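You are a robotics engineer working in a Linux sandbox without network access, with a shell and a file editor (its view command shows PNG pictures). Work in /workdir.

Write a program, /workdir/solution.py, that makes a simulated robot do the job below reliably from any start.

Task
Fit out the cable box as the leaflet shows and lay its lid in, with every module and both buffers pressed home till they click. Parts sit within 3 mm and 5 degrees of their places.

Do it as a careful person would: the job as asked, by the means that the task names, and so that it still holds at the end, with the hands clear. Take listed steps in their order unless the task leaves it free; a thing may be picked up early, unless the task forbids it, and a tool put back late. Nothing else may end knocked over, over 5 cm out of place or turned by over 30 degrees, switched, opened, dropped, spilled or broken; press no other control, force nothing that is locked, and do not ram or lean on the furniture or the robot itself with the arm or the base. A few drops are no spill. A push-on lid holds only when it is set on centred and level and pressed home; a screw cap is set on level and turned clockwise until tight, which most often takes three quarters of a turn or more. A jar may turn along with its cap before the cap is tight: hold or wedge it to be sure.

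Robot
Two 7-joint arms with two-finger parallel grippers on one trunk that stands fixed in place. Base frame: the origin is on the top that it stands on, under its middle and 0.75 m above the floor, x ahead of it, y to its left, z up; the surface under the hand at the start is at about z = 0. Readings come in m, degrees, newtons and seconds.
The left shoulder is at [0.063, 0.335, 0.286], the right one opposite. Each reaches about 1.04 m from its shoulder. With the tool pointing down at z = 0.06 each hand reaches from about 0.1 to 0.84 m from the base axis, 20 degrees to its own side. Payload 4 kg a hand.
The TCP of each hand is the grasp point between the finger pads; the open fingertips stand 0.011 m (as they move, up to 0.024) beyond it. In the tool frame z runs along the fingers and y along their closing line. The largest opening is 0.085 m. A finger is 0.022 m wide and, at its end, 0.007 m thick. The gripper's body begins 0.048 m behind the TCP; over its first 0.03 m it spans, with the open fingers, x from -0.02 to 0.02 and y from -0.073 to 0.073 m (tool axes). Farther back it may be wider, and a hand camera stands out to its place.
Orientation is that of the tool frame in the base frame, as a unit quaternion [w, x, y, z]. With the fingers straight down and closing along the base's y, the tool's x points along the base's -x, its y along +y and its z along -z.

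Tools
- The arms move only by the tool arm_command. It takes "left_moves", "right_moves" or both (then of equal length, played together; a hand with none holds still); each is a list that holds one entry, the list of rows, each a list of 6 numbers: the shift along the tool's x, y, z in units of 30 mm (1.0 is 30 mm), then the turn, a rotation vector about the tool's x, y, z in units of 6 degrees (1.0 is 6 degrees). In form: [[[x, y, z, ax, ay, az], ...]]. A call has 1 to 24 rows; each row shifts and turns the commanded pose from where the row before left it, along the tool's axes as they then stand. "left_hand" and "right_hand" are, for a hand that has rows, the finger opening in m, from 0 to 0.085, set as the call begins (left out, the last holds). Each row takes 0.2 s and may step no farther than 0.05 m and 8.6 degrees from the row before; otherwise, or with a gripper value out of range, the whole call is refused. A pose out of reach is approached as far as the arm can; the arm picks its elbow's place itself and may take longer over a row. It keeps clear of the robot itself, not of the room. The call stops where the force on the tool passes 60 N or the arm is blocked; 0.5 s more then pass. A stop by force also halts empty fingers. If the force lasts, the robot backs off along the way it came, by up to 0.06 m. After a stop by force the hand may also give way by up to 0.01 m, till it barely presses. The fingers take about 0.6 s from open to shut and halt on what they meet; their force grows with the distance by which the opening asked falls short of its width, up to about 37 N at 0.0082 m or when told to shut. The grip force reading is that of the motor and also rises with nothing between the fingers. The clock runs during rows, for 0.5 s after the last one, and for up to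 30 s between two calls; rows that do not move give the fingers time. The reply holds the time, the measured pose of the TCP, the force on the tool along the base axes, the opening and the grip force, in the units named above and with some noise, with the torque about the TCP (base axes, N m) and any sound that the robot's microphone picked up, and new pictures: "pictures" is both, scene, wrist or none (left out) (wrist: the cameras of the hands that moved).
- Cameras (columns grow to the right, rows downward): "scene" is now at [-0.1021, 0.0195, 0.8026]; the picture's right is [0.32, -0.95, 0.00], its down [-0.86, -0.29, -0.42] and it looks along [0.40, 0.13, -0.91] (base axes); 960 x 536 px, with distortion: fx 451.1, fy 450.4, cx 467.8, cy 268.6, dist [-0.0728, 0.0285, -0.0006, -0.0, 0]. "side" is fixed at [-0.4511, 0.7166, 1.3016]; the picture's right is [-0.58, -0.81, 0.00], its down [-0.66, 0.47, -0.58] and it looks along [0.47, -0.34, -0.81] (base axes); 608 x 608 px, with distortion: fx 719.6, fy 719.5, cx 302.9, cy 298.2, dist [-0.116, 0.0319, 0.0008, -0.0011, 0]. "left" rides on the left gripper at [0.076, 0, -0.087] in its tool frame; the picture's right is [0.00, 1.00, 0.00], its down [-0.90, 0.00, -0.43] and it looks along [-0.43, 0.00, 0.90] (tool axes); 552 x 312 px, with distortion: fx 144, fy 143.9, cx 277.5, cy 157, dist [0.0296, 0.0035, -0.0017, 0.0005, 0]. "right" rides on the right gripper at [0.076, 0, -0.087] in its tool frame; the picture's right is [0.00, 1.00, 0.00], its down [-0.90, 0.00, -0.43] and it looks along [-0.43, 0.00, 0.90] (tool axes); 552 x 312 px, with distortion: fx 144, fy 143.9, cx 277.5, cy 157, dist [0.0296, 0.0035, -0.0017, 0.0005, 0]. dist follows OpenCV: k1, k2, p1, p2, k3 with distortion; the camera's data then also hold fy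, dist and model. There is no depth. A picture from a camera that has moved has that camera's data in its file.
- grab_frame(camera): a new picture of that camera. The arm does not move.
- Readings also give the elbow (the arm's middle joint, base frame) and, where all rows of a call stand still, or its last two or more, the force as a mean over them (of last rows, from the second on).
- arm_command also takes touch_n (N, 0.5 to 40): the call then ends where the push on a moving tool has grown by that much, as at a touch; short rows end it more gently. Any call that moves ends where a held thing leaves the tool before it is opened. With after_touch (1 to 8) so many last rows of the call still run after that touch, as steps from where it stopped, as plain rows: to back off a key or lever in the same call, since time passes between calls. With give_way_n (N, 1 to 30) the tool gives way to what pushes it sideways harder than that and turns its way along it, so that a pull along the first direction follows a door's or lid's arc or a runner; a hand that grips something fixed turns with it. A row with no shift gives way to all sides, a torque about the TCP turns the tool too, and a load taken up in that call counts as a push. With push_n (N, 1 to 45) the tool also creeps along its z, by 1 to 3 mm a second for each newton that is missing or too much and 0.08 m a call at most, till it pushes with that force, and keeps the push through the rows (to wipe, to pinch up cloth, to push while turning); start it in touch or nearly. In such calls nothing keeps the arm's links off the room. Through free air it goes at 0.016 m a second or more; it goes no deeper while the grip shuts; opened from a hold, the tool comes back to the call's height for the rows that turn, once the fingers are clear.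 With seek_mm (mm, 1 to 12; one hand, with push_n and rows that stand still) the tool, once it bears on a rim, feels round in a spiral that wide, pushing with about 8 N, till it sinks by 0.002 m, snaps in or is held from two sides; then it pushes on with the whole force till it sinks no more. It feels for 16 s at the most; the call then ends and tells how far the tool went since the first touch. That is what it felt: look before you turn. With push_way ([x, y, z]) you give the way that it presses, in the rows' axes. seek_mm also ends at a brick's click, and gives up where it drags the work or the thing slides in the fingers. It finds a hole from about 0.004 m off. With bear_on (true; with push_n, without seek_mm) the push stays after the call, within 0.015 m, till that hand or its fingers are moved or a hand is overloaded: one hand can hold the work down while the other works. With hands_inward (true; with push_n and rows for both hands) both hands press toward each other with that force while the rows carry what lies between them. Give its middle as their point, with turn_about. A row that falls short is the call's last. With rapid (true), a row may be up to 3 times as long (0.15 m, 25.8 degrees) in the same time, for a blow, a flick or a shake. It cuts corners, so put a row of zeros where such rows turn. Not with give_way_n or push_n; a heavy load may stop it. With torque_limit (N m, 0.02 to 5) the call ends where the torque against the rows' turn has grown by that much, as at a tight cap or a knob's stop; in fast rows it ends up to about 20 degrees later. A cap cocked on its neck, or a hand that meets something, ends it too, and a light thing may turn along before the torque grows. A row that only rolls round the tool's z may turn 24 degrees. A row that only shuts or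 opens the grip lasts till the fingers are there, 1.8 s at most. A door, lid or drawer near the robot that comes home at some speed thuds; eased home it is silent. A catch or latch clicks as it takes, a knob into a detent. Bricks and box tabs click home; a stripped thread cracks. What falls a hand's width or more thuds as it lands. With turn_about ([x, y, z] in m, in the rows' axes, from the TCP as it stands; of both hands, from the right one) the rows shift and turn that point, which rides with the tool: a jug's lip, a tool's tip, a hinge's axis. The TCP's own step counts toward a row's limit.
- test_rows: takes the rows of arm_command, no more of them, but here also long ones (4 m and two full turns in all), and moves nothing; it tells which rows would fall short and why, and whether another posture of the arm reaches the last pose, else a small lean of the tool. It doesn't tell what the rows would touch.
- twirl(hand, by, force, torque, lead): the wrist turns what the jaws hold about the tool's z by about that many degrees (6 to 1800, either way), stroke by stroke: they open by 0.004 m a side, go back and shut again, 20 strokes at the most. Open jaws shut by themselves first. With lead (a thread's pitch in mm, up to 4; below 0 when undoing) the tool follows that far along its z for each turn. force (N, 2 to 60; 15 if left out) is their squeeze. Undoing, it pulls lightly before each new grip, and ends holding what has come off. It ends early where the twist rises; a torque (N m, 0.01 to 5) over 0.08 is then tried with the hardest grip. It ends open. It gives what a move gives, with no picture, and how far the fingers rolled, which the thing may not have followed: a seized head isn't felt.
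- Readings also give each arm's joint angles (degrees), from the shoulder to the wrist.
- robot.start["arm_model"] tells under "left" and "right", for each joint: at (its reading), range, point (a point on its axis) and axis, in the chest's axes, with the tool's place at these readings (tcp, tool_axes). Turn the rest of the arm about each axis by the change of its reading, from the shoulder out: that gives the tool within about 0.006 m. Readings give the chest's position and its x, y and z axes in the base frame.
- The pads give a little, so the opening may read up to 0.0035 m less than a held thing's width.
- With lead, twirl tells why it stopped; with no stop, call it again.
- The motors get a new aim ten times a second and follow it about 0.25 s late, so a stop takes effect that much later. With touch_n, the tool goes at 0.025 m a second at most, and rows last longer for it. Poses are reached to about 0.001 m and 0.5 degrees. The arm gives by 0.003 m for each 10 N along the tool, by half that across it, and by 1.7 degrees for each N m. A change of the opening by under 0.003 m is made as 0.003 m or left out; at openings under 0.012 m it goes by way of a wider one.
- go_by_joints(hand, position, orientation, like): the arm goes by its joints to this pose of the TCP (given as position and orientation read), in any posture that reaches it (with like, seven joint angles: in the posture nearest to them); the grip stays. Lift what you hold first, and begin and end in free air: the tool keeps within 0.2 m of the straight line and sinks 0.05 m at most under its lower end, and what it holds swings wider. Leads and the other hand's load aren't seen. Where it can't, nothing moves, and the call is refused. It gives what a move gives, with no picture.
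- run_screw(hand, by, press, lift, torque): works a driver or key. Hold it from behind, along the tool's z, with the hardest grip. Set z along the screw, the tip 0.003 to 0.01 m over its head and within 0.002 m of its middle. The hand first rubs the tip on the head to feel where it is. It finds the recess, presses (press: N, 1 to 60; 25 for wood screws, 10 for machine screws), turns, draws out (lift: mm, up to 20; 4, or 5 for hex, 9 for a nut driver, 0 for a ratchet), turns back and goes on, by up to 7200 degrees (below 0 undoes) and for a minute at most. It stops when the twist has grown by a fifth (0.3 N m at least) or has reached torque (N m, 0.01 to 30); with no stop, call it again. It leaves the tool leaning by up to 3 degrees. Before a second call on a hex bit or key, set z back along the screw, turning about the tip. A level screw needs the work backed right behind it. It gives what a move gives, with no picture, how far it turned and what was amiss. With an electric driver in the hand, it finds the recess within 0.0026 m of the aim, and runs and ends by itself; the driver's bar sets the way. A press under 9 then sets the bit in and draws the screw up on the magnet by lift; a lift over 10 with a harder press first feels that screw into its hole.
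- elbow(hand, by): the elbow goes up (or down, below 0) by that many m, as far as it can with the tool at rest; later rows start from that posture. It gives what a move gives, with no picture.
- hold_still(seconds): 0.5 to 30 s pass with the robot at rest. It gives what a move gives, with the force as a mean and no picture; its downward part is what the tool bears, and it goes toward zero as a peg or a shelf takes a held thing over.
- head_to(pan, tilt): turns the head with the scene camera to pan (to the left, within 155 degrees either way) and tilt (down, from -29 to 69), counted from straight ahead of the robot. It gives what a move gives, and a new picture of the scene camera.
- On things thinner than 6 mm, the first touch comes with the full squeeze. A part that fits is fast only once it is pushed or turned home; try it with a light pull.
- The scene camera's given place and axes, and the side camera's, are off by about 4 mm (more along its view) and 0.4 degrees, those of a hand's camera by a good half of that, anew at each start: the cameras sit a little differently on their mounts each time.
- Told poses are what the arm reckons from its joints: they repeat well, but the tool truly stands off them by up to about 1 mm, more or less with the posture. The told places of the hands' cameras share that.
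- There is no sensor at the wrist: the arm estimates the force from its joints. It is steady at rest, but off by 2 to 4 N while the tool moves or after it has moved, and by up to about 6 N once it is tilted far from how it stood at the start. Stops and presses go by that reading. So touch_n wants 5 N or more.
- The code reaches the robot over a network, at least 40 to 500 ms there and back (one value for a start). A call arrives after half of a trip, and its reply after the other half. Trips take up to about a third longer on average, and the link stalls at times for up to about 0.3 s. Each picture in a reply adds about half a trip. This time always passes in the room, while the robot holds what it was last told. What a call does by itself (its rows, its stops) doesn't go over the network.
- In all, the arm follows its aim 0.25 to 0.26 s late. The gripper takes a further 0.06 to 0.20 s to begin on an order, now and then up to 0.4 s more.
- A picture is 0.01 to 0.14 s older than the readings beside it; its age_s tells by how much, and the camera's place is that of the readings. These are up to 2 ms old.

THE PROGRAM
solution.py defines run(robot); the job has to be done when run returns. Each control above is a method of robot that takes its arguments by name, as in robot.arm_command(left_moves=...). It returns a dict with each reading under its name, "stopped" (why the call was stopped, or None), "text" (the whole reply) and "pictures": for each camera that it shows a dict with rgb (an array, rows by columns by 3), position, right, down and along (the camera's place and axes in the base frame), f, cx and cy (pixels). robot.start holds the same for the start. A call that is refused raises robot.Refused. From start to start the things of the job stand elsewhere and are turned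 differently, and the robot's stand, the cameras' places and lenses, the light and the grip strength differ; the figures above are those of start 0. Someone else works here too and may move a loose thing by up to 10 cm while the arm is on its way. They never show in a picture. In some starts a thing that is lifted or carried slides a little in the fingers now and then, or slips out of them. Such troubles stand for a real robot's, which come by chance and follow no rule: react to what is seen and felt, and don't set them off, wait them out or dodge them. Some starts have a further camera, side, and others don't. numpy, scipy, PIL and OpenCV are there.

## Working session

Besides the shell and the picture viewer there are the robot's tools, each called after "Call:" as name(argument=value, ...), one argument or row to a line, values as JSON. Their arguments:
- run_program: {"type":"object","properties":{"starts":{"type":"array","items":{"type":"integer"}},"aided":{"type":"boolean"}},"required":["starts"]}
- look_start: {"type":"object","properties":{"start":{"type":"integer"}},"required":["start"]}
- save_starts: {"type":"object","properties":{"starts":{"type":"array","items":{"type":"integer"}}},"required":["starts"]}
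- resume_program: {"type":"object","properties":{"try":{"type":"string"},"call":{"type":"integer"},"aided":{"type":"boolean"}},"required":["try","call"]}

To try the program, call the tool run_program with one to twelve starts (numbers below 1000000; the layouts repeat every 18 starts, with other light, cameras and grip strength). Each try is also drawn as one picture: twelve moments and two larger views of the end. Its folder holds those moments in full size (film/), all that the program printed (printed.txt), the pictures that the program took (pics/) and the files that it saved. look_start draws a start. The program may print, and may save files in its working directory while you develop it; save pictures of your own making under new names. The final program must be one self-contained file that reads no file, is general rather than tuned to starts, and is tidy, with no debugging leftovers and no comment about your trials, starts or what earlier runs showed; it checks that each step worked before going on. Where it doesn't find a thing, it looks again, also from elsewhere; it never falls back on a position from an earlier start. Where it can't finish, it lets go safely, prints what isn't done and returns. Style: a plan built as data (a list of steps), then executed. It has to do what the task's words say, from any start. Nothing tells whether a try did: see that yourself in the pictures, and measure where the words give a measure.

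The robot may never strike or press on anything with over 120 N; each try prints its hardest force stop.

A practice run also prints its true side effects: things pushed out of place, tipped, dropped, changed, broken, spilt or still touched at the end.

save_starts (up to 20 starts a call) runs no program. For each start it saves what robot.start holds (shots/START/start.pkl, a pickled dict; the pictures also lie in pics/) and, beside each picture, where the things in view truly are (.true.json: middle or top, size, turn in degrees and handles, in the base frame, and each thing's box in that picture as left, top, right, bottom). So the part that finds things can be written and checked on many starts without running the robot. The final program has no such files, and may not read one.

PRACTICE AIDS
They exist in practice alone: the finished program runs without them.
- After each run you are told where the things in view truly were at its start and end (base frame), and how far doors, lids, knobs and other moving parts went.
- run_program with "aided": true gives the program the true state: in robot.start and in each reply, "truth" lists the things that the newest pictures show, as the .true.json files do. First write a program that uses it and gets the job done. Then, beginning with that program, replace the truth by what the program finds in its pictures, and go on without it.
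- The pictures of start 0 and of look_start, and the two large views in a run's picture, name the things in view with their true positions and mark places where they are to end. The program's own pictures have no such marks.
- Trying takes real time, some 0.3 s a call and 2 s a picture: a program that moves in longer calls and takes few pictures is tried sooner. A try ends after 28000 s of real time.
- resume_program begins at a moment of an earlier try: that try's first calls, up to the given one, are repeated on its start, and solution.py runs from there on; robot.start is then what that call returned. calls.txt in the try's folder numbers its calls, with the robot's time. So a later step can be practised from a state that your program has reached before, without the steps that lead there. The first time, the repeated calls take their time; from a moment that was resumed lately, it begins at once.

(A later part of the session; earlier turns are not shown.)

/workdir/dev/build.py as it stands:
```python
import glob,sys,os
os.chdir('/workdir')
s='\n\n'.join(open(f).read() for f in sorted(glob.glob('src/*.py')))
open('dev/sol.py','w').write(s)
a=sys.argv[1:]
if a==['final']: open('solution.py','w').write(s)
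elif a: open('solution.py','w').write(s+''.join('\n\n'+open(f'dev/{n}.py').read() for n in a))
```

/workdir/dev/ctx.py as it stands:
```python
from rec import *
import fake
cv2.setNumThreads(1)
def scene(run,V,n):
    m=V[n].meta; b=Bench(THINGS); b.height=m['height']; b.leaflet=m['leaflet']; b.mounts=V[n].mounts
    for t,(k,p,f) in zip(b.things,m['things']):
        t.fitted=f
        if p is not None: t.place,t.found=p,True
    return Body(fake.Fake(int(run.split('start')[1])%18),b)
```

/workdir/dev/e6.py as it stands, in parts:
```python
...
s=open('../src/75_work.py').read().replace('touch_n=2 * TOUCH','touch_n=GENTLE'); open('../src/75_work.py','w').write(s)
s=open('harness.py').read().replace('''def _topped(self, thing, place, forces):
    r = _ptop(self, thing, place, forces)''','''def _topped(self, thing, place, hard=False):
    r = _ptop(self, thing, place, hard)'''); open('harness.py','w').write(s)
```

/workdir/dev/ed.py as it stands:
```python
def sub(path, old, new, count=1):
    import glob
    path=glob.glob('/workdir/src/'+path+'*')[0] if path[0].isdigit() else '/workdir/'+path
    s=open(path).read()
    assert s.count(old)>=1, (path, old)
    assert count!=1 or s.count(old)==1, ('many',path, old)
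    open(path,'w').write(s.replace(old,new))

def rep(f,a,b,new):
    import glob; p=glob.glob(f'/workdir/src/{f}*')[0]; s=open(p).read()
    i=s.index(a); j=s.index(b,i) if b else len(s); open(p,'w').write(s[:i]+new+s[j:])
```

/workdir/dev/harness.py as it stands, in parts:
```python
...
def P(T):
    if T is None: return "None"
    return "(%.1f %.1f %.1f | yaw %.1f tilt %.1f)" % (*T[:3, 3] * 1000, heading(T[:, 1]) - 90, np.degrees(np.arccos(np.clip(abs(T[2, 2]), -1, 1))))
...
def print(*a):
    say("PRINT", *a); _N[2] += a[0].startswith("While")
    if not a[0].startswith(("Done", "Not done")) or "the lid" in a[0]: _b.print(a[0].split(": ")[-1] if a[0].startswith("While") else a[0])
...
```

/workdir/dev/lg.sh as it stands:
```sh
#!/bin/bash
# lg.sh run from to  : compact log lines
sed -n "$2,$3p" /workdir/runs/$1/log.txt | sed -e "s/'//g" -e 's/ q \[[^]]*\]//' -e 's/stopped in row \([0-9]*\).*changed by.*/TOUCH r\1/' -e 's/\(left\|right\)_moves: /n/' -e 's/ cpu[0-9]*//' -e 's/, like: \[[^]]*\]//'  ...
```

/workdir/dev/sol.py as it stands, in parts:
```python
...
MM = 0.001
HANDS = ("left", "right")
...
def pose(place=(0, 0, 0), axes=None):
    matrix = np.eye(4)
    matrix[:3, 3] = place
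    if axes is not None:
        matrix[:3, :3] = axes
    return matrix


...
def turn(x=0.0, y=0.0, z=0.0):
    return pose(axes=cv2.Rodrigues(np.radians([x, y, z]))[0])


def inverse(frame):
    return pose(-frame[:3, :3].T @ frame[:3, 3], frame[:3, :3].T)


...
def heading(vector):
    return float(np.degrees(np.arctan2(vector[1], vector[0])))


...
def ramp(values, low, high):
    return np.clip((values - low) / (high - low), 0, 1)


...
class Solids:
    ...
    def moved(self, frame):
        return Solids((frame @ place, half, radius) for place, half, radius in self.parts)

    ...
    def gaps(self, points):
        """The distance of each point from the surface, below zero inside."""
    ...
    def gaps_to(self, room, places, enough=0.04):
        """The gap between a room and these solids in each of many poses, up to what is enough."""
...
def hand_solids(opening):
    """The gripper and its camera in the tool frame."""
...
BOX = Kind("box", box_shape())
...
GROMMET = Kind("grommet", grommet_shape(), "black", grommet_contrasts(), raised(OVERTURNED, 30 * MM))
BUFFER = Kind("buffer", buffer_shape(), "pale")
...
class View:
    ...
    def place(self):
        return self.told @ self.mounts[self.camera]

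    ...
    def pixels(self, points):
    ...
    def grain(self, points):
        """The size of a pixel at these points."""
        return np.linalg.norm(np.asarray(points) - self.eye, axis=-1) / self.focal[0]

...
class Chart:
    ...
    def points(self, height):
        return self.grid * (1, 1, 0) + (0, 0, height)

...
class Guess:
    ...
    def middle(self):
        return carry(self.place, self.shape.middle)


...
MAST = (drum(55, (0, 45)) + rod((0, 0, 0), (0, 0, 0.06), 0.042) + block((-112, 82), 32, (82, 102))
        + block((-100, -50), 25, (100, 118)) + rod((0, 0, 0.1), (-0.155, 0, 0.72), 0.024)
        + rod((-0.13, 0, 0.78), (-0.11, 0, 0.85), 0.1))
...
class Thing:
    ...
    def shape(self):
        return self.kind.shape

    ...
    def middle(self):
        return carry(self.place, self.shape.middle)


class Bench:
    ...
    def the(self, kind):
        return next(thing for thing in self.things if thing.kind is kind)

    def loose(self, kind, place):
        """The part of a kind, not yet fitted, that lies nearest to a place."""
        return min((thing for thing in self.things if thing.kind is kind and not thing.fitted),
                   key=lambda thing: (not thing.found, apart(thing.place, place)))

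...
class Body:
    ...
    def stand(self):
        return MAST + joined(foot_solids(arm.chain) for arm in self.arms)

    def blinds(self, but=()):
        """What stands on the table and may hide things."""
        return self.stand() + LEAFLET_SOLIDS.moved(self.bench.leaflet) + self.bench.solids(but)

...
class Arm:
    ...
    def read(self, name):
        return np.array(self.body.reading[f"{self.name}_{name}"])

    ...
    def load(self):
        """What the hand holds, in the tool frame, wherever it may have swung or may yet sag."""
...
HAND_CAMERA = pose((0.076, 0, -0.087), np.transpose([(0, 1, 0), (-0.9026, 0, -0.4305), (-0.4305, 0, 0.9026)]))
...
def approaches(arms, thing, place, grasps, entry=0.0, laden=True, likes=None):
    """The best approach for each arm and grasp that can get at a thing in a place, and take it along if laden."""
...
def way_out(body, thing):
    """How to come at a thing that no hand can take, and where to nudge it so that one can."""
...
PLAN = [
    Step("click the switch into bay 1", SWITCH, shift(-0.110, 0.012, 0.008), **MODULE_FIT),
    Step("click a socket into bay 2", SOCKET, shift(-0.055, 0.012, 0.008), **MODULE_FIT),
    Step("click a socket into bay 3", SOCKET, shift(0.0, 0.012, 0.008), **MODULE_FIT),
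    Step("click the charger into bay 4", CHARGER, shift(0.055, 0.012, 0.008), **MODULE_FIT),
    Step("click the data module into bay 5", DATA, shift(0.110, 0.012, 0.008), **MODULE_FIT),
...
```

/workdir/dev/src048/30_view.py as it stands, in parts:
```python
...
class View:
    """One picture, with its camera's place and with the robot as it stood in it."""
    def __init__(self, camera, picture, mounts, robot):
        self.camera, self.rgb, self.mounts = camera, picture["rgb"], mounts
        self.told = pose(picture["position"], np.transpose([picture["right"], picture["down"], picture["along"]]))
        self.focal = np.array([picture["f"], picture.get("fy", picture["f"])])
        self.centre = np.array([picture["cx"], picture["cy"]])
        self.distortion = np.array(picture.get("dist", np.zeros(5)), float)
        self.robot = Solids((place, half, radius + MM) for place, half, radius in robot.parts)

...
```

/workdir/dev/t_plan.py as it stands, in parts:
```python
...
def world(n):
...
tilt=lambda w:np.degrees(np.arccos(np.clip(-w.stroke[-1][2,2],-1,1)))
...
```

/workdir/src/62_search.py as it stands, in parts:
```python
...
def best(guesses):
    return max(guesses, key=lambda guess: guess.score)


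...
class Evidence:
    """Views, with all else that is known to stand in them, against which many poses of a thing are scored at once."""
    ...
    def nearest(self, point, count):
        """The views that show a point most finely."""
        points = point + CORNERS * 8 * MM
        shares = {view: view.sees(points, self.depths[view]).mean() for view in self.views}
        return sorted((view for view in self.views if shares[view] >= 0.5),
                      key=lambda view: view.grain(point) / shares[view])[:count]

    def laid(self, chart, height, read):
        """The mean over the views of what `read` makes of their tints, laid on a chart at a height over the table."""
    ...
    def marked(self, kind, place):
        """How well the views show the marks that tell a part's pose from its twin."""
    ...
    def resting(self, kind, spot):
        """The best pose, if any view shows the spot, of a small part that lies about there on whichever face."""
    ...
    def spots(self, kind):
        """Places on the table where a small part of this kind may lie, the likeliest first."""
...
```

```bash
cd /workdir && for r in 023_start52 024_start65 025_start56 036_start84 037_start92 040_start101 049_start119 049_start137; do grep -B3 "hand would fall short" runs/$r/log.txt | grep -v "^--" | grep "go_\|fall short" | sed -e "s/.*go_ {'hand': //" -e "s/, 'like': \[[^]]*\]}//" -e 's/ F \[.*//' -e 's/hand would fall short//' -e 's/and [0-9.]* degrees;.*//' | cut -c1-140 | sed "s/^/$r /"; done | awk '/row/{print prev; print} {prev=$0}'; cat dev/t_plan.py | head -30
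```

```text
023_start52    c go_by_joints {'hand': 'left' REFUSED the robot refused go_by_joints: it found no way there; nothing moved
023_start52    c133 test_rows {'left_moves': 4} left : row 2, 3 (row 2: the arm would meet the robot's body; short by 0.02 m 
024_start65    c go_by_joints {'hand': 'right' REFUSED the robot refused go_by_joints: it found no way there; nothing moved
024_start65    c287 test_rows {'right_moves': 4} right : row 1, 2, 3 (row 1: the arm would meet the robot's body; short by 0.01 m 
024_start65    c go_by_joints {'hand': 'right' REFUSED the robot refused go_by_joints: it found no way there; nothing moved
024_start65    c299 test_rows {'right_moves': 4} right : row 1, 2, 3 (row 1: the arm would meet the robot's body; short by 0.02 m 
025_start56    c go_by_joints {'hand': 'left' REFUSED the robot refused go_by_joints: it found no way there; nothing moved
025_start56    c229 test_rows {'left_moves': 5} left : row 2, 3, 4 (row 2: the arm would meet the robot's body; short by 0.015 m 
036_start84 'left' (223.6 -391.0 153.0 | yaw -256.3 tilt 17.6) q [77, 54, 0, 50, 0, 58, -1]
036_start84    c601 test_rows {'left_moves': 5} left : row 2, 3, 4, 5 (row 2: the arm would meet the other arm; short by 0.015 m 
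037_start92    c go_by_joints {'hand': 'left' REFUSED the robot refused go_by_joints: it found no way there; nothing moved
037_start92    c262 test_rows {'left_moves': 5} left : row 1, 2, 3, 4 (row 1: the arm would meet the robot's body; short by 0.012 m 
040_start101    c go_by_joints {'hand': 'right' REFUSED the robot refused go_by_joints: it found no way there; nothing moved
040_start101    c294 test_rows {'right_moves': 4} right : row 1, 2, 3 (row 1: the arm would meet the robot's body; short by 0.012 m 
049_start119    c go_by_joints {'hand': 'right' REFUSED the robot refused go_by_joints: it found no way there; nothing moved
049_start119    c319 test_rows {'right_moves': 4} right : row 1, 2, 3 (row 1: the arm would meet the robot's body; short by 0.017 m 
049_start137    c go_by_joints {'hand': 'right' REFUSED the robot refused go_by_joints: it found no way there; nothing moved
049_start137    c541 test_rows {'right_moves': 4} right : row 1, 2, 3 (row 1: the arm would meet the robot's body; short by 0.008 m 
from ctx import *; import sys,time,glob,pickle
def world(n):
    f=[p for p in sorted(glob.glob('../runs/0[2-9]*_start*/stock.pkl')) if int(p.split('start')[1].split('/')[0])%18==n][-1]
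    things,mounts,h,leaf=pickle.load(open(f,'rb')); b=Bench(THINGS); b.height,b.leaflet=h,leaf
    for t,(k,p) in zip(b.things,things):
        if p is not None: t.place,t.found=p,True
    b.things=[t for t in b.things if t.found or t.kind is not HOLDER]
    body=Body(fake.Fake(n),b)
    for a in body.arms: a.park()
    return b,body
tilt=lambda w:np.degrees(np.arccos(np.clip(-w.stroke[-1][2,2],-1,1)))
if __name__=='__main__':
  for n in map(int,sys.argv[1:]):
    b,body=world(n); f=Fitter(body); o=[]; t0=time.time()
    shifted=False
    for k,step in enumerate(PLAN):
        org=f.box.place
        for _ in range(3*(k==0)):
            take,place=box_shift(body,PLAN,org)
            if take: o.append('SHIFT '+P(inverse(org)@place)+' %.0fs'%(time.time()-t0)); b.move(f.box,place)
            else: o+=['AWK%d'%PLAN.index(s) for sp in spokes(4) for s in awkward(body,PLAN,f.box.place@pose(sp*4*MM),PLAN)]; break
        parts=[t for t in b.things if t.kind is step.kind and not t.fitted and t.found]
        if not parts: continue
        seat=f.seat(step); part=min(parts,key=lambda t:apart(t.place,seat)); s=step.kind.name[:2]
        try:
            for _ in range(4):
                take,give,place=next_move(body,part,seat,step.entry)
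                if not take: take,place=way_out(body,part); s+=' SHOVE%.1f %s'%(take.cost,((place-part.place)[:2,3]*1e3).round()); part.place=place; continue
                a=take.arm; a.held,a.hold=part,inverse(take.grasp.tool); body.reading={**body.reading,a.name+'_grip_width':take.grasp.width}
                try:
```

```bash
cd /workdir && for r in 023_start52 024_start65 025_start56 037_start92 040_start101 049_start119 049_start137; do grep "^ move \|hand would fall short" runs/$r/log.txt | awk '/fall short/{print prev; match($0,/row [0-9, ]*/); a=substr($0,RSTART,RLENGTH); match($0,/short by [0-9.]*/); print "    " a substr($0,RSTART,RLENGTH)} {prev=$0}' | sed -e 's/| yaw //g' -e 's/ tilt / /g'| cut -c1-160 | sed "s/^/$r /"; done
cat > dev/t_mast.py <<'EOF'
from t_plan import *
b,body=world(5); box=b.the(BOX)
for st in PLAN[:9]:
    seat=box.place@st.seat; p=b.loose(st.kind,seat); p.place,p.found,p.fitted=seat,True,True
p=b.loose(BUFFER,box.place)
for (x,y,yaw) in ((50,-56,90),(44,-74,70),(42,-78,70),(18,-79,90),(15,-72,100),(7,-89,90),(-10,-61,0)):
    p.place=pose((x*MM,y*MM,b.height))@turn(z=yaw)@p.shape.rests[0]; p.found=True; t0=time.time()
    ws=sorted(approaches(body.arms,p,p.place,p.shape.grasps).values(),key=lambda w:w.cost)
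    d=lambda w:'%s c%.1f t%.0f g%s'%(w.arm.name[0],w.cost,tilt(w),(hand_solids(w.opening).gaps_to(MAST,w.stroke[::2],.1)*1e3).round().astype(int))
    o=[d(w) for w in ws[:4]]
    if not ws:
        try: w,pl=way_out(body,p); o=['NUDGE',((pl-p.place)[:2,3]*1e3).round(),d(w)]
        except Trouble as e: o=[e]
    print((x,y,yaw),len(ws),*o,'%.0fs'%(time.time()-t0),flush=True)
EOF
cd dev && python build.py && OMP_NUM_THREADS=1 python t_mast.py
```

```text
023_start52  move socket left SEAT take 0.9 (117.7 -252.2 38.7 -186.4 30.0) op65 give 1.7 (301.6 21.7 46.7 81.3 30.0) op65 0.4s
023_start52     row 2, 3 short by 0.02
024_start65  move grommet right SEAT take 0.5 (158.3 368.9 30.1 -227.4 15.0) op32 give 0.4 (350.1 -258.1 58.1 -145.8 15.0) op24 0.5s
024_start65     row 1, 2, 3 short by 0.01
024_start65  move grommet right SEAT take 2.0 (158.5 368.9 30.1 -227.0 15.0) op32 give 0.4 (350.1 -258.1 58.1 -145.8 15.0) op24 0.5s
024_start65     row 1, 2, 3 short by 0.02
025_start56  move grommet left SEAT take 1.5 (159.4 -326.1 37.7 -113.6 15.0) op32 give 0.5 (196.5 -132.1 65.7 50.5 15.0) op24 0.6s
025_start56     row 2, 3, 4 short by 0.015
037_start92  move grommet left SEAT take 1.3 (159.4 -325.6 38.4 -114.1 15.0) op32 give 0.5 (196.7 -132.5 66.4 50.5 15.0) op24 0.4s
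037_start92     row 1, 2, 3, 4 short by 0.012
040_start101  move grommet right SEAT take 0.5 (159.4 368.7 29.8 -227.5 15.0) op32 give 0.4 (348.9 -257.6 57.8 -146.2 15.0) op24 0.4s
040_start101     row 1, 2, 3 short by 0.012
049_start119  move grommet right SEAT take 0.5 (158.7 368.2 30.0 -226.9 15.0) op32 give 0.4 (349.6 -257.6 58.0 -146.2 15.0) op24 0.4s
049_start119     row 1, 2, 3 short by 0.017
049_start137  move grommet right SEAT take 0.5 (158.1 368.8 29.7 -226.8 15.0) op32 give 0.5 (306.4 -290.0 57.7 -147.7 15.0) op24 0.4s
049_start137     row 1, 2, 3 short by 0.008
(50, -56, 90) 0 NUDGE [ -7. -19.] l c3.4 t47 g[23  5  5] 4s
(44, -74, 70) 5 l c3.5 t15 g[17  4  4] l c3.6 t30 g[33 14 14] l c3.7 t30 g[33 14 14] l c4.9 t15 g[17  4  4] 0s
(42, -78, 70) 9 l c1.7 t15 g[19  7  4] l c2.2 t15 g[19  7  4] l c3.2 t15 g[20  8  8] l c3.3 t16 g[12  5  5] 0s
(18, -79, 90) 6 l c1.2 t15 g[18  8  8] l c3.3 t15 g[19  7  7] l c4.3 t15 g[12  2  2] l c4.9 t15 g[12  2  2] 0s
(15, -72, 100) 1 l c1.7 t15 g[14  4  4] 0s
(7, -89, 90) 24 l c1.2 t15 g[28 18 18] l c2.0 t0 g[15 11  7] l c3.3 t15 g[24 11 11] l c3.7 t9 g[16  6  3] 0s
(-10, -61, 0) 0 NUDGE [-20.  -3.] l c3.3 t52 g[13  2  2] 2s
```

```bash
cd /workdir/dev && python - <<'EOF'
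from ed import sub
sub('62','''    """Correct a guess of the lid along its length by the handle, since the frame's ends are easily taken for its own."""''','''    """Correct a guess of the lid along its length by the handle, since the frame's ends look just like its own."""''')
EOF
python build.py; ./lg.sh 051_start156 1 107 400 | grep -o " v[0-9]*" | tr -d '\n'; echo; ./lg.sh 051_start156 924 944 110; cat > t_spot.py <<'EOF'
import sys,time
from ctx import *
run,lo,hi,at,x,y=sys.argv[1],*map(int,sys.argv[2:7])
V=load(run); body=scene(run,V,at); b=body.bench
t=[t for t in b.things if t.kind is BUFFER and not t.fitted][-1]; t.found=False
views=V[lo:hi+1]
for v in views: v.mounts=b.mounts
E=Evidence(body,views,t); S=E.spots(BUFFER); p=np.array([x*MM,y*MM,b.height+.006])
d=np.linalg.norm((S-p)[:,:2],axis=1); print('spots',len(S),'rank',d.argmin(),'dist %.0f'%(d.min()*1e3))
near=E.nearest(p,6); print([(v.number,v.camera,round(v.grain(p)*1e3,1)) for v in near])
t0=time.time(); print([(P(g.place),round(g.score,2)) for g in E.resting(BUFFER,p)],time.time()-t0)
print([round(g.score,2) for s in S[:24] for g in E.resting(BUFFER,s)])
def cue(tints,_):
    grey=tints.mean(2); return ramp(np.maximum(ndimage.white_tophat(grey,7),ndimage.black_tophat(grey,7)),0.03,0.2)
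chart=b.chart(3*MM,0.01); h=0.0083; pts=chart.points(b.height+h)
c=E.laid(chart,h,cue)*(E.blinds.gaps(pts-(0,0,h/2))>h/2+2*MM)
i,j=np.unravel_index(np.linalg.norm(pts-p,axis=2).argmin(),c.shape)
ims=[cv2.resize(np.repeat((np.pad(c,50)[i:i+100,j:j+100]*255).astype('u1')[...,None],3,2),(300,300),interpolation=0)]
for v in near[:4]:
    u=v.pixels(p[None])[0]; im=cv2.getRectSubPix(np.clip(v.rgb*(255 if v.rgb.max()<2 else 1),0,255).astype('u1'),(75,75),tuple(map(float,u))); ims.append(cv2.resize(im[...,::-1],(300,300),interpolation=2))
cv2.imwrite('a.png',np.hstack(ims))
EOF
grep -m1 -A3 "^STEP" ../runs/051_start156/log.txt | cut -c1-80
```

```text
 v0 v1 v2 v3 v4 v5 v6 v7 v8 v9 v10 v11 v12 v13 v14 v15 v16 v17 v18 v19 v20 v21

STEP click a buffer into the right hole call 599
c600 t1439 go_ {hand: right} (608.4 -630.2 617.1 -209.4 61.2) F [-2.9, -1.3, -0.1] w0.0
c601 t1442 go_ {hand: right} (171.6 -393.0 1277.3 -209.2 27.9) F [-1.6, 0.6, -0.7] w0.0
c602 t1445 go_ {hand: left} (209.1 -194.3 808.8 -256.0 76.3) F [4.1, 2.4, 2.1] w19.2
c603 t1447 go_ {hand: left} (163.9 -25.3 349.2 -245.2 0.1) F [2.0, 0.5, 0.4] w19.2
c604 t1450 go_ {hand: left} (-36.5 -80.2 91.7 -269.9 20.0) F [1.4, 0.6, -0.7] w19.2
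c605 t1450 arm {n1, pictures: wrist} (-36.3 -80.3 92.4 -269.8 20.0) F [1.0, 0.9, -0.5] w19.2 v138
c606 t1453 go_ {hand: left} (237.3 17.2 125.2 -231.6 0.1) F [1.2, 0.7, -0.4] w19.2
c607 t1456 go_ {hand: left} (167.3 -304.2 703.3 -258.1 76.0) F [4.2, 2.2, 2.3] w19.2
c608 t1459 go_ {hand: left} (36.1 203.9 1277.1 72.2 28.2) F [4.4, 2.6, 4.2] w19.2
c609 t1460 go_ {hand: left} (25.9 205.9 1277.2 67.3 28.1) F [6.3, 2.1, 3.7] w19.2
c610 t1463 go_ {hand: right} (466.3 -323.8 1064.7 -175.1 65.9) F [-2.7, -1.8, 1.4] w0.0
c611 t1465 go_ {hand: right} (504.3 -63.6 746.0 -154.8 76.3) F [-1.3, -2.6, 0.1] w0.0
c612 t1469 go_ {hand: right} (54.2 -122.7 226.8 -130.1 0.3) F [1.8, 0.3, 2.5] w0.0
c613 t1471 go_ {hand: right} (-77.9 -174.7 226.3 -90.0 0.3) F [0.5, 0.5, 1.3] w0.0
c614 t1474 go_ {hand: right} (-142.3 -101.4 58.4 -90.0 0.3) F [1.2, -0.6, 2.3] w0.0
c615 t1474 arm {n1, pictures: wrist} (-142.2 -101.4 58.7 -90.0 0.2) F [0.9, -0.4, 2.4] w0.0 v139
note buffer (-30.3 -63.2 -0.7 -126.0 90.0) sup 0.61 shown 0 score 0.72 ok
move buffer right SEAT take 4.1 (-47.9 -87.5 15.6 -126.0 60.0) op32 give 2.0 (409.5 -227.3 65.9 -36.8 30.0) op

STEP click the switch into bay 1 call 64
   c65 t230 cpu86 go_ {'hand': 'left', 'like': [95.0, 39.0, -2.0, 92.0, 1.0, 49.
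   c66 t233 cpu86 go_ {'hand': 'left', 'like': [55.0, 8.0, 0.0, 90.0, 0.0, 82.0,
   c67 t236 cpu86 go_ {'hand': 'left', 'like': [73.0, -2.0, 0.0, 58.0, 0.0, 48.0
```

```bash
cd /workdir/dev && sed -n '/^class View/,/def pixels/p' ../src/30_view.py; cat > t_spot.py <<'EOF'
import sys,time,json,glob,os
from ctx import *
from PIL import Image
def pics(run,lo,hi,body):
    out=[]
    for f in sorted(glob.glob('/workdir/runs/%s/pics/*.json'%run),key=lambda f:int(os.path.basename(f).split('_')[0])):
        n,cam=os.path.basename(f)[:-5].split('_'); n=int(n)
        if lo<=n<=hi and cam in HANDS:
            j=json.load(open(f)); j['rgb']=np.array(Image.open(f[:-5]+'.png').convert('RGB'))
            C=pose(j['position'],np.transpose([j['right'],j['down'],j['along']]))
            v=View(cam,j,body.bench.mounts,body.stand()+hand_solids(0.03).moved(C@inverse(HAND_CAMERA))); v.number=n; out.append(v)
    return out
def setup(run,lo,hi):
    ref='051'+run[3:]; V=load(ref); L=open('/workdir/runs/%s/log.txt'%ref).read(); at=int(L.split('STEP click a buffer into the right')[1].split('   view ')[1].split()[0])
    body=scene(ref,V,at); t=[t for t in body.bench.things if t.kind is BUFFER and not t.fitted][-1]; t.found=False
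    return body,t,pics(run,lo,hi,body)
if __name__=='__main__':
  rows=[]
  for arg in sys.argv[1:]:
    run,*r=arg.split(','); lo,hi,x,y=map(int,r); body,t,views=setup(run,lo,hi); b=body.bench
    E=Evidence(body,views,t); S=E.spots(BUFFER); p=np.array([x*MM,y*MM,b.height+.006])
    d=np.linalg.norm((S-p)[:,:2],axis=1); print('spots',len(S),'rank',d.argmin(),'dist %.0f'%(d.min()*1e3))
    near=E.nearest(p,6); print([(v.number,round(float(v.grain(p))*1e3,1)) for v in near])
    print([(P(g.place),'%.2f'%g.score) for g in E.resting(BUFFER,p)])
    print(*['%.2f'%g.score for s in S[:24] for g in E.resting(BUFFER,s)])
    def cue(tints,_):
        grey=tints.mean(2); return ramp(np.maximum(ndimage.white_tophat(grey,7),ndimage.black_tophat(grey,7)),0.03,0.2)
    chart=b.chart(3*MM,0.01); h=0.0083; pts=chart.points(b.height+h)
    c=E.laid(chart,h,cue)*(E.blinds.gaps(pts-(0,0,h/2))>h/2+2*MM)
    i,j=np.unravel_index(np.linalg.norm(pts-p,axis=2).argmin(),c.shape)
    ims=[cv2.resize(np.repeat((np.pad(c,50)[i:i+100,j:j+100]*255).astype('u1')[...,None],3,2),(240,240),interpolation=0)]
    for v in (near*4)[:4]:
        u=v.pixels(p[None])[0]; im=cv2.getRectSubPix(np.clip(v.rgb*(255 if v.rgb.max()<2 else 1),0,255).astype('u1'),(75,75),tuple(map(float,u))); ims.append(cv2.resize(im[...,::-1],(240,240),interpolation=2))
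    rows.append(np.hstack(ims))
  cv2.imwrite('a.png',np.vstack(rows))
EOF
cat ../runs/050_start156/printed.txt | grep -v ^Done | cut -c1-130; OMP_NUM_THREADS=1 python t_spot.py 050_start149,600,648,15,-72 050_start149,653,680,15,-72 050_start156,1,75,-30,-63
```

```text
class View:
    """One picture, with its camera's place and with the robot as it stood in it."""

    def __init__(self, camera, picture, mounts, robot):
        self.camera, self.rgb, self.mounts = camera, picture["rgb"], mounts
        self.told = pose(picture["position"], np.transpose([picture["right"], picture["down"], picture["along"]]))
        self.focal = np.array([picture["f"], picture.get("fy", picture["f"])])
        self.centre = np.array([picture["cx"], picture["cy"]])
        self.distortion = np.array(picture.get("dist", np.zeros(5)), float)
        self.robot = Solids((place, half, radius + MM) for place, half, radius in robot.parts)

    @property
    def place(self):
        return self.told @ self.mounts[self.camera]

    @property
    def eye(self):
        return self.place[:3, 3]

    def pixels(self, points):
While trying to click the charger into bay 4: the charger slipped out of the fingers.
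While trying to click a buffer into the left hole: the buffer is not to be found.
While trying to click a buffer into the left hole: the buffer is not to be found.
While trying to click a buffer into the left hole: the buffer is not to be found.
While trying to lay the lid into the frame: the fingers did not close on the lid as they should.
While trying to lay the lid into the frame: the lid slipped out of the fingers.
spots 86 rank 0 dist 3
[(609, 1.4), (605, 1.4), (607, 1.7), (612, 2.7), (615, 2.1)]
[('(13.8 -79.2 -0.4 | yaw 72.7 tilt 90.0)', '0.76')]
0.75 0.48 0.29 0.18 0.43 0.54 0.30 0.13 0.06 0.32 0.37 0.29 0.51 0.59 0.09 0.50 0.36 0.06 0.03 0.35 0.39 0.10 0.42 0.31
spots 58 rank 2 dist 7
[(667, 1.0), (662, 1.0), (653, 1.3), (660, 1.7)]
[('(13.3 -79.7 -0.4 | yaw 69.9 tilt 90.0)', '0.63')]
0.22 0.30 0.63 0.27 0.23 0.35 0.15 0.07 0.00 0.30 0.29 0.35 0.26 0.04 0.20 0.48 0.05 0.46 0.50 0.22 0.25 0.15 0.12 0.16
spots 180 rank 18 dist 9
[(69, 1.3), (19, 2.0), (65, 2.3), (74, 1.7), (25, 2.6)]
[('(-31.1 -63.1 -0.7 | yaw -127.4 tilt 90.0)', '0.79')]
0.31 0.31 0.36 0.36 0.28 0.45 0.69 0.34 0.14 0.26 0.30 0.48 0.23 0.11 0.31 0.35 0.31 0.35 0.74 0.30 0.24 0.14 0.25 0.28
```

View /workdir/dev/a.png

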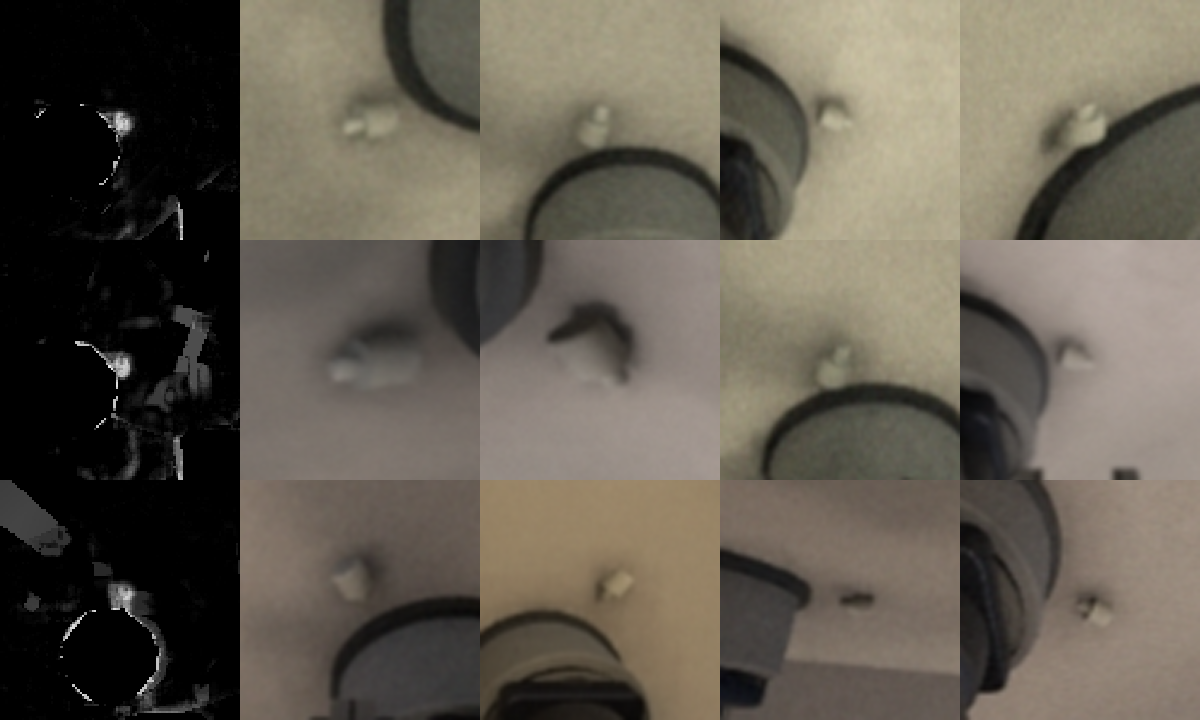

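```bash
cd /workdir && sed -n 560,700p runs/050_start149/calls.txt | awk '{printf "%s", ($1%10==0?" "$1":":"") substr($4,1,2)"." }'; echo; ls runs/050_start149/pics | grep png | sort -n | awk -F_ '$1>=645' | grep -v "scene\|side" | sed 's/_\(.\).*/\1/' | tr '\n' ' ' | cut -c1-700; cd dev; OMP_NUM_THREADS=1 python t_spot.py 050_start149,685,712,7,-89 050_start149,734,765,7,-89 050_start149,770,790,0,-67
```

```text
 560:ar.go.go.ar.go.go.go.go.go.go. 570:go.ar.go.ar.go.ar.go.ar.go.ar. 580:go.ar.go.ar.go.ar.go.ar.go.go. 590:go.ar.gr.gr.go.go.go.go.go.go. 600:ar.go.go.go.go.go.go.ar.go.ar. 610:go.go.go.ar.ar.go.go.go.go.go. 620:go.go.te.ar.ar.ar.ar.ar.ar.go. 630:go.ar.go.ar.go.ar.go.ar.go.go. 640:ar.go.ar.go.ar.go.go.go.go.go. 650:go.ar.go.go.go.ar.gr.gr.go.go. 660:go.ar.go.ar.go.go.ar.go.go.go. 670:ar.go.go.ar.go.ar.go.go.ar.go. 680:go.ar.go.ar.go.go.ar.go.ar.go. 690:ar.go.ar.go.ar.go.ar.go.ar.go. 700:ar.
653l 660r 662r 667r 685l 687l 689l 691l 694l 696l 699l 706r 710r 716r 718r 721r 725r 728r 730r 734r 737r 739r 742r 744r 746r 748r 750r 752r 754r 756r 758r 762r 770l 773l 777l 779l 781l 783l 800r 804r 817r 821r 834r 839r 857l 859l 881r 885r 887r 889r 891r 895r 899r 906l 911l 921r 925r 929r 933r 935r 937r 939r 943r 948r 950r 952r 957r 959r 961r 963r 965r 967r 969r 971r 973r 977r 984l 987l 992l 994l 999l 1007r 1011r 1014r 1018r 1022r 1025r 1027r 1029r 1033r 1035r 1037r 1039r 1041r 1043r 1045r 1047r 1049r 1053r 1060l 1063l 1068l 1070l 1072l 1074l 1076l 1078l 1085r 1088r 1093r 1095r 1097r 1101r 1106r 1113l 1118l 1128r 1131r 1135r 1139r 1141r 1143r 1145r 1147r 1152r 1154r 1156r 1161r 1164r 1166r 1
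spots 70 rank 2 dist 26
[(687, 1.3), (685, 1.3), (689, 1.4), (691, 1.5), (694, 1.7), (696, 1.8)]
[('(9.6 -64.7 -0.4 | yaw -98.8 tilt 90.0)', '0.15')]
0.73 0.18 0.70 0.51 0.45 0.00 0.27 0.31 0.39 0.63 0.37 0.14 0.29 0.44 0.18 0.28 0.28 0.39 0.00 0.14 0.41 0.20 0.14
spots 80 rank 5 dist 28
[(739, 1.4), (734, 1.5), (737, 1.8), (762, 2.2)]
[('(3.8 -80.1 -0.4 | yaw 36.9 tilt 90.0)', '0.08')]
0.43 0.30 0.47 0.18 0.52 0.57 0.14 0.16 0.45 0.22 0.32 0.36 0.59 0.62 0.17 0.15 0.44 0.32 0.35 0.34 0.49 0.27 0.00 0.12
spots 77 rank 0 dist 4
[(777, 1.3), (781, 1.3), (783, 1.3), (770, 2.8), (779, 1.7)]
[('(-4.4 -73.2 -0.4 | yaw 61.6 tilt 90.0)', '0.70')]
0.70 0.26 0.20 0.20 0.09 0.45 0.13 0.42 0.00 0.16 0.15 0.00 0.14 0.45 0.11 0.35 0.39 0.38 0.12 0.17 0.00 0.14 0.29
```

View /workdir/dev/a.png

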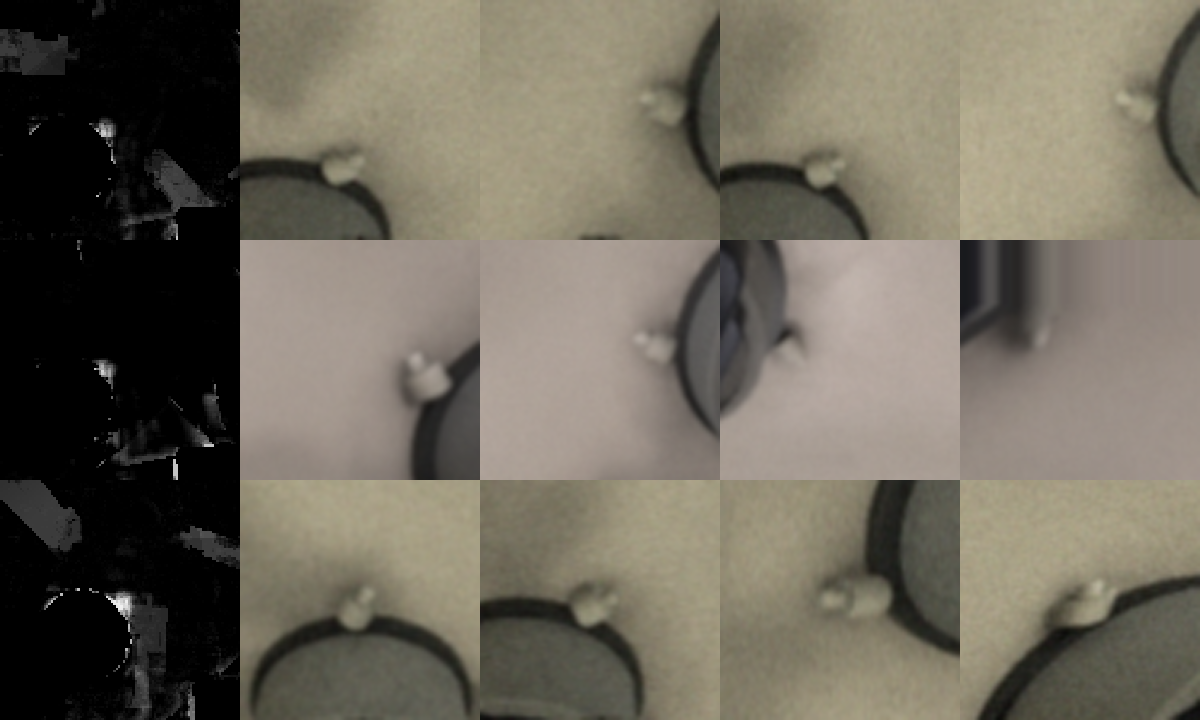

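```bash
cd /workdir/dev && sed -n '/def sees/,/def shades/p' ../src/30_view.py | head -50; cat > t_rim.py <<'EOF'
from t_spot import *
import __main__
def trial(tag):
  for run,pairs in (('050_start149',[(685,687,-4,-73),(689,691,-4,-73),(734,737,-4,-73),(777,779,-4,-73),(781,783,-4,-73),(800,804,-4,-73),(817,821,-15,-70),(834,839,-15,-70),(857,859,-15,-70),(660,662,14,-79)]),):
    body,t,views=setup(run,650,860); b=body.bench; o=[]
    for a,c,x,y in pairs:
        vs=[v for v in views if a<=v.number<=c]; E=Evidence(body,vs,t); p=np.array([x*MM,y*MM,b.height+.006])
        S=E.spots(BUFFER); S=S[np.linalg.norm(S-p,axis=1)<.05]
        g=best([g for s in [p,*S] for g in E.resting(BUFFER,s)]); o.append('%d:(%.0f %.0f %.0f) %.2f/%.2f'%(a,*g.middle[:2]*1e3,heading(g.place[:,1])-90,g.support,g.score))
    print(tag,*o,sep='\n ')
if __name__=='__main__': trial('base')
EOF
OMP_NUM_THREADS=1 python t_rim.py
```

```text
    def sees(self, points, depths=None, pixels=None):
        """Whether the points lie in the picture, and before the robot or whatever the depths show."""
        depths = self.robot_depths if depths is None else depths
        pixels = self.pixels(points) if pixels is None else pixels
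        return ((points - self.eye) ** 2).sum(-1) < sample(depths, pixels / DEPTH_STEP, cv2.INTER_NEAREST) ** 2

    def shades(self):
base
 685:(-0 -65 65) 0.69/0.73
 689:(-0 -65 66) 0.71/0.69
 734:(-0 -65 63) 0.55/0.46
 777:(-0 -65 65) 0.68/0.68
 781:(-0 -65 62) 0.67/0.73
 800:(-5 -65 51) 0.61/0.60
 817:(-7 -63 50) 0.62/0.62
 834:(-10 -62 53) 0.58/0.55
 857:(-25 -58 79) 0.17/0.10
 660:(15 -71 68) 0.66/0.68
```

```bash
cd /workdir/dev && python - <<'EOF'
from ed import sub, rep
sub('70','''itertools.product((20, 45, 90, 160), ways)''','''itertools.product((45, 20, 90, 160), ways)''')
sub('75','ATTEMPTS = 16','ATTEMPTS = 24')
EOF
cut -c1-140 ../runs/050_start158/printed.txt | sed 's/While trying to slide a grommet//' ; ls ../runs/050_start158/pics | grep png | sort -n | grep -v "scene\|side" | sed 's/_\(.\).*/\1/' | wc -l; python - <<'EOF'
import json,glob,numpy as np,os
d='/workdir/runs/050_start158/pics/'
for f in sorted(glob.glob(d+'*.json'),key=lambda f:int(os.path.basename(f).split('_')[0])):
    n=int(os.path.basename(f).split('_')[0])
    if 280<=n and ('left' in f or 'right' in f):
        j=json.load(open(f)); p=np.array(j['position']); a=np.array(j['along'])-0.15*np.array(j['down'])
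        print('%d%s(%d,%d)'%(n,f.split('_')[-1][0],*((p-a*(p[2]-.04)/a[2])*1e3)[:2]), end=' ')
EOF
grep -m3 "note box\|note grommet" ../runs/051_start158/log.txt | cut -c1-100;  grep "note grommet" ../runs/051_start158/log.txt | head -2 | cut -c1-100
```

```text
Done: click the switch into bay 1.
Done: click a socket into bay 2.
Done: click a socket into bay 3.
Done: click the charger into bay 4.
Done: click the data module into bay 5.
Done: slide a grommet into the left notch.
 into the right notch: the grommet slipped out of the fingers.
 into the right notch: the grommet slipped out of the fingers.
 into the right notch: the fingers did not close on the grommet as they should.
 into the right notch: the fingers did not close on the grommet as they should.
 into the right notch: the fingers did not close on the grommet as they should.
 into the right notch: the fingers did not close on the grommet as they should.
 into the right notch: the fingers did not close on the grommet as they should.
 into the right notch: the fingers did not close on the grommet as they should.
 into the right notch: the fingers did not close on the grommet as they should.
 into the right notch: the fingers met something on their way round the grommet.
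 into the right notch: the fingers met something on their way round the grommet.
Stopped: the grommet is not in its seat.
Not done: slide a grommet into the right notch.
Not done: set the frame on the box.
Not done: click a buffer into the left hole.
Not done: click a buffer into the right hole.
Not done: lay the lid into the frame.
154
289l(175,225) 291l(240,407) 293l(266,372) 297l(273,403) 308l(149,-21) 310l(175,-23) 318l(150,-21) 330l(305,417) 332l(285,438) 341r(275,400) 355r(241,351) 357r(322,304) 359r(195,270) 362r(329,248) 364r(244,252) 366r(243,351) 368r(236,348) 372r(157,395) 374r(257,350) 382l(171,459) 406l(436,133) 408l(415,129) 412l(451,135) 423l(321,-64) 425l(227,-63) 427l(368,17) 429l(396,44) 431l(372,-43) 433l(211,-16) 435l(197,-112) 439l(388,-79) 441l(289,-138) 443l(386,-82) 445l(393,-53) 450l(383,-95) 459l(386,-82) 461l(356,-73) 469r(384,-96) 478r(378,-76) 480r(381,-68) 482r(386,-77) 484r(547,-237) 487r(211,83) 489r(239,259) 491r(243,351) 493r(118,2) 496r(-78,-161) 504l(265,529) 506l(365,608) 508l(539,480) 513l(346,-315) 515l(261,-212) 517l(107,-102) 521l(388,-81) 523l(289,-140) 525l(384,-85) 527l(431,-9) 532l(378,-109) 541l(379,-87) 543l(458,-43) 552r(379,-46) 561r(384,-67) 563r(430,-144) 567r(379,-106) 577r(379,-85) 579r(400,-63) 586l(378,-98) 595l(376,-73) 597l(423,8) 600l(384,-74) 603l(265,530) 605l(365,609) 607l(540,480) 611l(346,-316) 613l(260,-212) 615l(108,-102) 622r(547,-237) 624r(211,83) 626r(240,259) 628r(243,351) 631r(118,3) 634r(-77,-161) 639r(389,-76) 641r(332,23) 643r(387,-72) 645r(379,-100) 653l(379,-46) 662l(385,-68) 664l(390,-98) 681r(368,-72) 683r(360,-99) 690l(361,-15) 697l(362,-87) 699l(370,-57) 707r(353,-57) 714r(369,-57) 716r(378,-90) 723l(356,-102) 743l(284,-191) 745l(359,-236) 753r(355,-248) 764r(90,303) 766r(123,299) 774r(88,303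)  note box (181.8 133.5 -5.8 | yaw 84.2 tilt 0.0) sup 0.69 shown 1751 score 0.51 ok
 note box (157.8 135.9 -6.3 | yaw -95.9 tilt 0.0) sup 0.54 shown 1768 score 0.37 ok
 note box (181.6 129.5 -4.3 | yaw -95.8 tilt 0.0) sup 0.28 shown 1789 score 0.22 ok
 note grommet (222.9 397.8 -3.3 | yaw -262.3 tilt 0.0) sup 0.88 shown 94 score 0.62 ok
 note grommet (284.9 417.8 -3.3 | yaw -207.9 tilt 0.0) sup 0.83 shown 46 score 0.53 ok
```

```bash
cd /workdir/dev && cat > t_gr.py <<'EOF'
from t_spot import *
ref='051_start158'; V=load(ref); L=open('/workdir/runs/%s/log.txt'%ref).read(); at=int(L.split('STEP slide a grommet into the right')[1].split('   view ')[1].split()[0])
body=scene(ref,V,at); b=body.bench; t=[t for t in b.things if t.kind is GROMMET and not t.fitted][-1]
views=pics('050_start158',400,730,body); N={v.number:v for v in views}; ims=[]
for a,c,x,y in ((406,408,430,130),(443,445,386,-82),(459,461,386,-82),(525,527,384,-85),(541,543,379,-87),(561,563,384,-67),(577,579,379,-85),(595,597,376,-73),(662,664,385,-68),(697,699,362,-87)):
    vs=[N[a],N[c]]; E=Evidence(body,vs,t); p=np.array([x*MM,y*MM,b.height+.006])
    S=E.spots(GROMMET); S=S[np.linalg.norm(S-p,axis=1)<.05]
    g=best([g for s in [p,*S] for g in E.resting(GROMMET,s)]); mk=[E.marked(GROMMET,pl) for pl in (g.place,g.place@GROMMET.twin)]
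    print(a,P(g.place),'%.2f/%.2f'%(g.support,g.score),np.round(mk,1),'up',g.place[2,:3].round(1))
    for v in vs:
        u=v.pixels(g.middle[None])[0]; im=cv2.getRectSubPix(v.rgb,(80,80),tuple(map(float,u))); ims.append(cv2.resize((255*(im[...,::-1]/255)**.6).astype('u1'),(200,200),interpolation=2))
cv2.imwrite('a.png',np.vstack([np.hstack(ims[i:i+5]) for i in (0,5,10,15)]))
EOF
OMP_NUM_THREADS=1 python t_gr.py
```

```text
406 (444.4 136.5 17.7 | yaw -86.8 tilt 90.0) 0.60/0.50 [-2.2 -7. ] up [0. 1. 0.]
443 (395.9 -73.7 4.6 | yaw -179.5 tilt 90.0) 0.76/0.64 [-7.4 -2.1] up [-1.  0.  0.]
459 (365.5 -75.0 4.6 | yaw -0.9 tilt 90.0) 0.75/0.68 [-2.5 -7.5] up [-1.  0.  0.]
525 (395.2 -76.1 4.6 | yaw 178.6 tilt 90.0) 0.62/0.57 [-7.4 -1.6] up [-1.  0.  0.]
541 (362.7 -75.5 4.6 | yaw -1.6 tilt 90.0) 0.53/0.50 [-2.1 -4.6] up [-1.  0.  0.]
561 (363.0 -75.8 4.6 | yaw -1.7 tilt 90.0) 0.45/0.45 [-2.1 -6.5] up [-1.  0.  0.]
577 (393.8 -75.3 4.6 | yaw -179.8 tilt 90.0) 0.54/0.51 [-5.1 -1.5] up [-1.  0.  0.]
595 (394.0 -76.9 4.6 | yaw 179.8 tilt 90.0) 0.82/0.68 [-8.3 -2.7] up [-1.  0.  0.]
662 (394.9 -78.0 4.6 | yaw 180.0 tilt 90.0) 0.47/0.46 [-8.3 -2.5] up [-1.  0.  0.]
697 (372.8 -76.4 4.6 | yaw -179.2 tilt 90.0) 0.77/0.65 [-8.1 -1.4] up [-1.  0.  0.]
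```

View /workdir/dev/a.png

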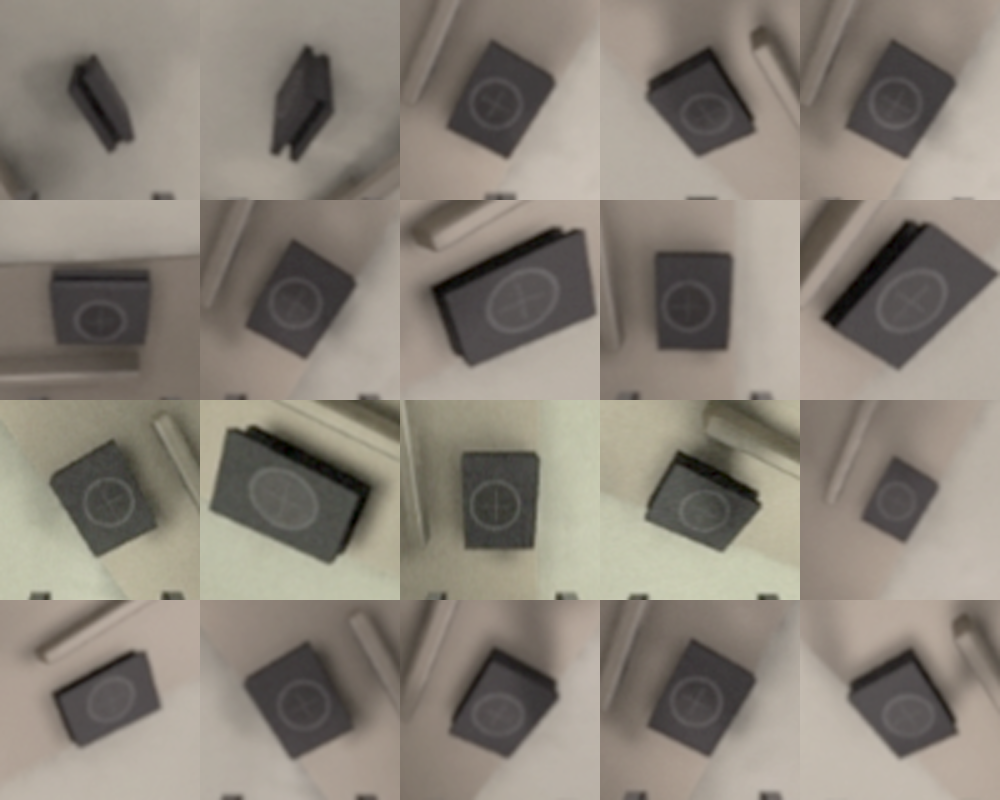

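```bash
cd /workdir && cat dev/resume.py dev/x_one.py; cat dev/resume.txt; sed -n 385,445p runs/050_start158/calls.txt | awk '{printf "%s:%s(%s) ", $1, substr($4,1,2), $2 }'; echo; cat runs/050_start158/pics/450_left.json | tr -d ' \n' | cut -c1-400; grep -h "'left_hand': 0.035\|'right_hand': 0.035" runs/0[345]*/log.txt | sed 's/.*F \[/[/' | cut -c1-50 | head -20
```

```text
def _resumed(self):
    b = self.bench; run_, k = open('/workdir/dev/resume.txt').read().split()
    things, mounts, b.height, b.leaflet, _N[0] = _pickle.load(open(f'/workdir/runs/{run_}/state{k}.pkl', 'rb'))
    b.mounts.update(mounts); self.body.fixed_cameras = [c for c in mounts if c not in HANDS]
    for t, (p, f, g) in zip(b.things, things): t.place, t.found, t.fitted = p, f, g
del PLAN[:int(open('/workdir/dev/resume.txt').read().split()[1])]
Fitter.prepare = _resumed
Fitter.make_room = lambda self, steps: None
del PLAN[1:]
044_start126 7
385:go(875.4) 386:ar(876.1) 387:go(884.7) 388:ar(885.5) 389:go(888.3) 390:ar(889.1) 391:gr(889.2) 392:gr(889.4) 393:go(914.4) 394:ar(915.2) 395:go(916.9) 396:ar(917.7) 397:go(919.7) 398:ar(920.5) 399:go(925.7) 400:ar(926.5) 401:ar(957.8) 402:go(963.6) 403:te(963.7) 404:ar(964.5) 405:ar(965.4) 406:ar(968.6) 407:ar(969.6) 408:ar(970.8) 409:ar(972.6) 410:ar(973.4) 411:ar(975.2) 412:go(978.7) 413:ar(979.5) 414:go(984.5) 415:ar(985.2) 416:ar(1017.2) 417:go(1019.7) 418:go(1023.0) 419:go(1026.1) 420:go(1029.3) 421:te(1029.4) 422:ar(1030.2) 423:ar(1031.1) 424:ar(1034.1) 425:ar(1035.3) 426:ar(1036.7) 427:ar(1038.1) 428:ar(1038.9) 429:ar(1040.7) 430:go(1045.4) 431:ar(1046.2) 432:go(1050.9) 433:ar(1051.7) 434:go(1060.5) 435:ar(1061.3) 436:go(1067.5) 437:ar(1068.3) 438:go(1071.6) 439:ar(1072.4) 440:go(1075.7) 441:ar(1076.5) 442:go(1079.6) 443:ar(1080.3) 444:go(1085.5) 445:ar(1086.3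) 
{"position":[0.3768,-0.1966,0.1344],"right":[-0.9978,0.0007,-0.0668],"down":[-0.0546,0.5685,0.8208],"along":[0.0386,0.8227,-0.5672],"f":144.0,"cx":277.5,"cy":157.0,"fy":143.9,"dist":[0.0296,0.0035,-0.0017,0.0005,0],"model":"radial","age_s":0.101}
[-1.1, 3.0, -0.5] w38.0   
[-1.4, -1.9, 4.3] w38.0   
[1.4, -2.0, 0.8] w38.0   
```

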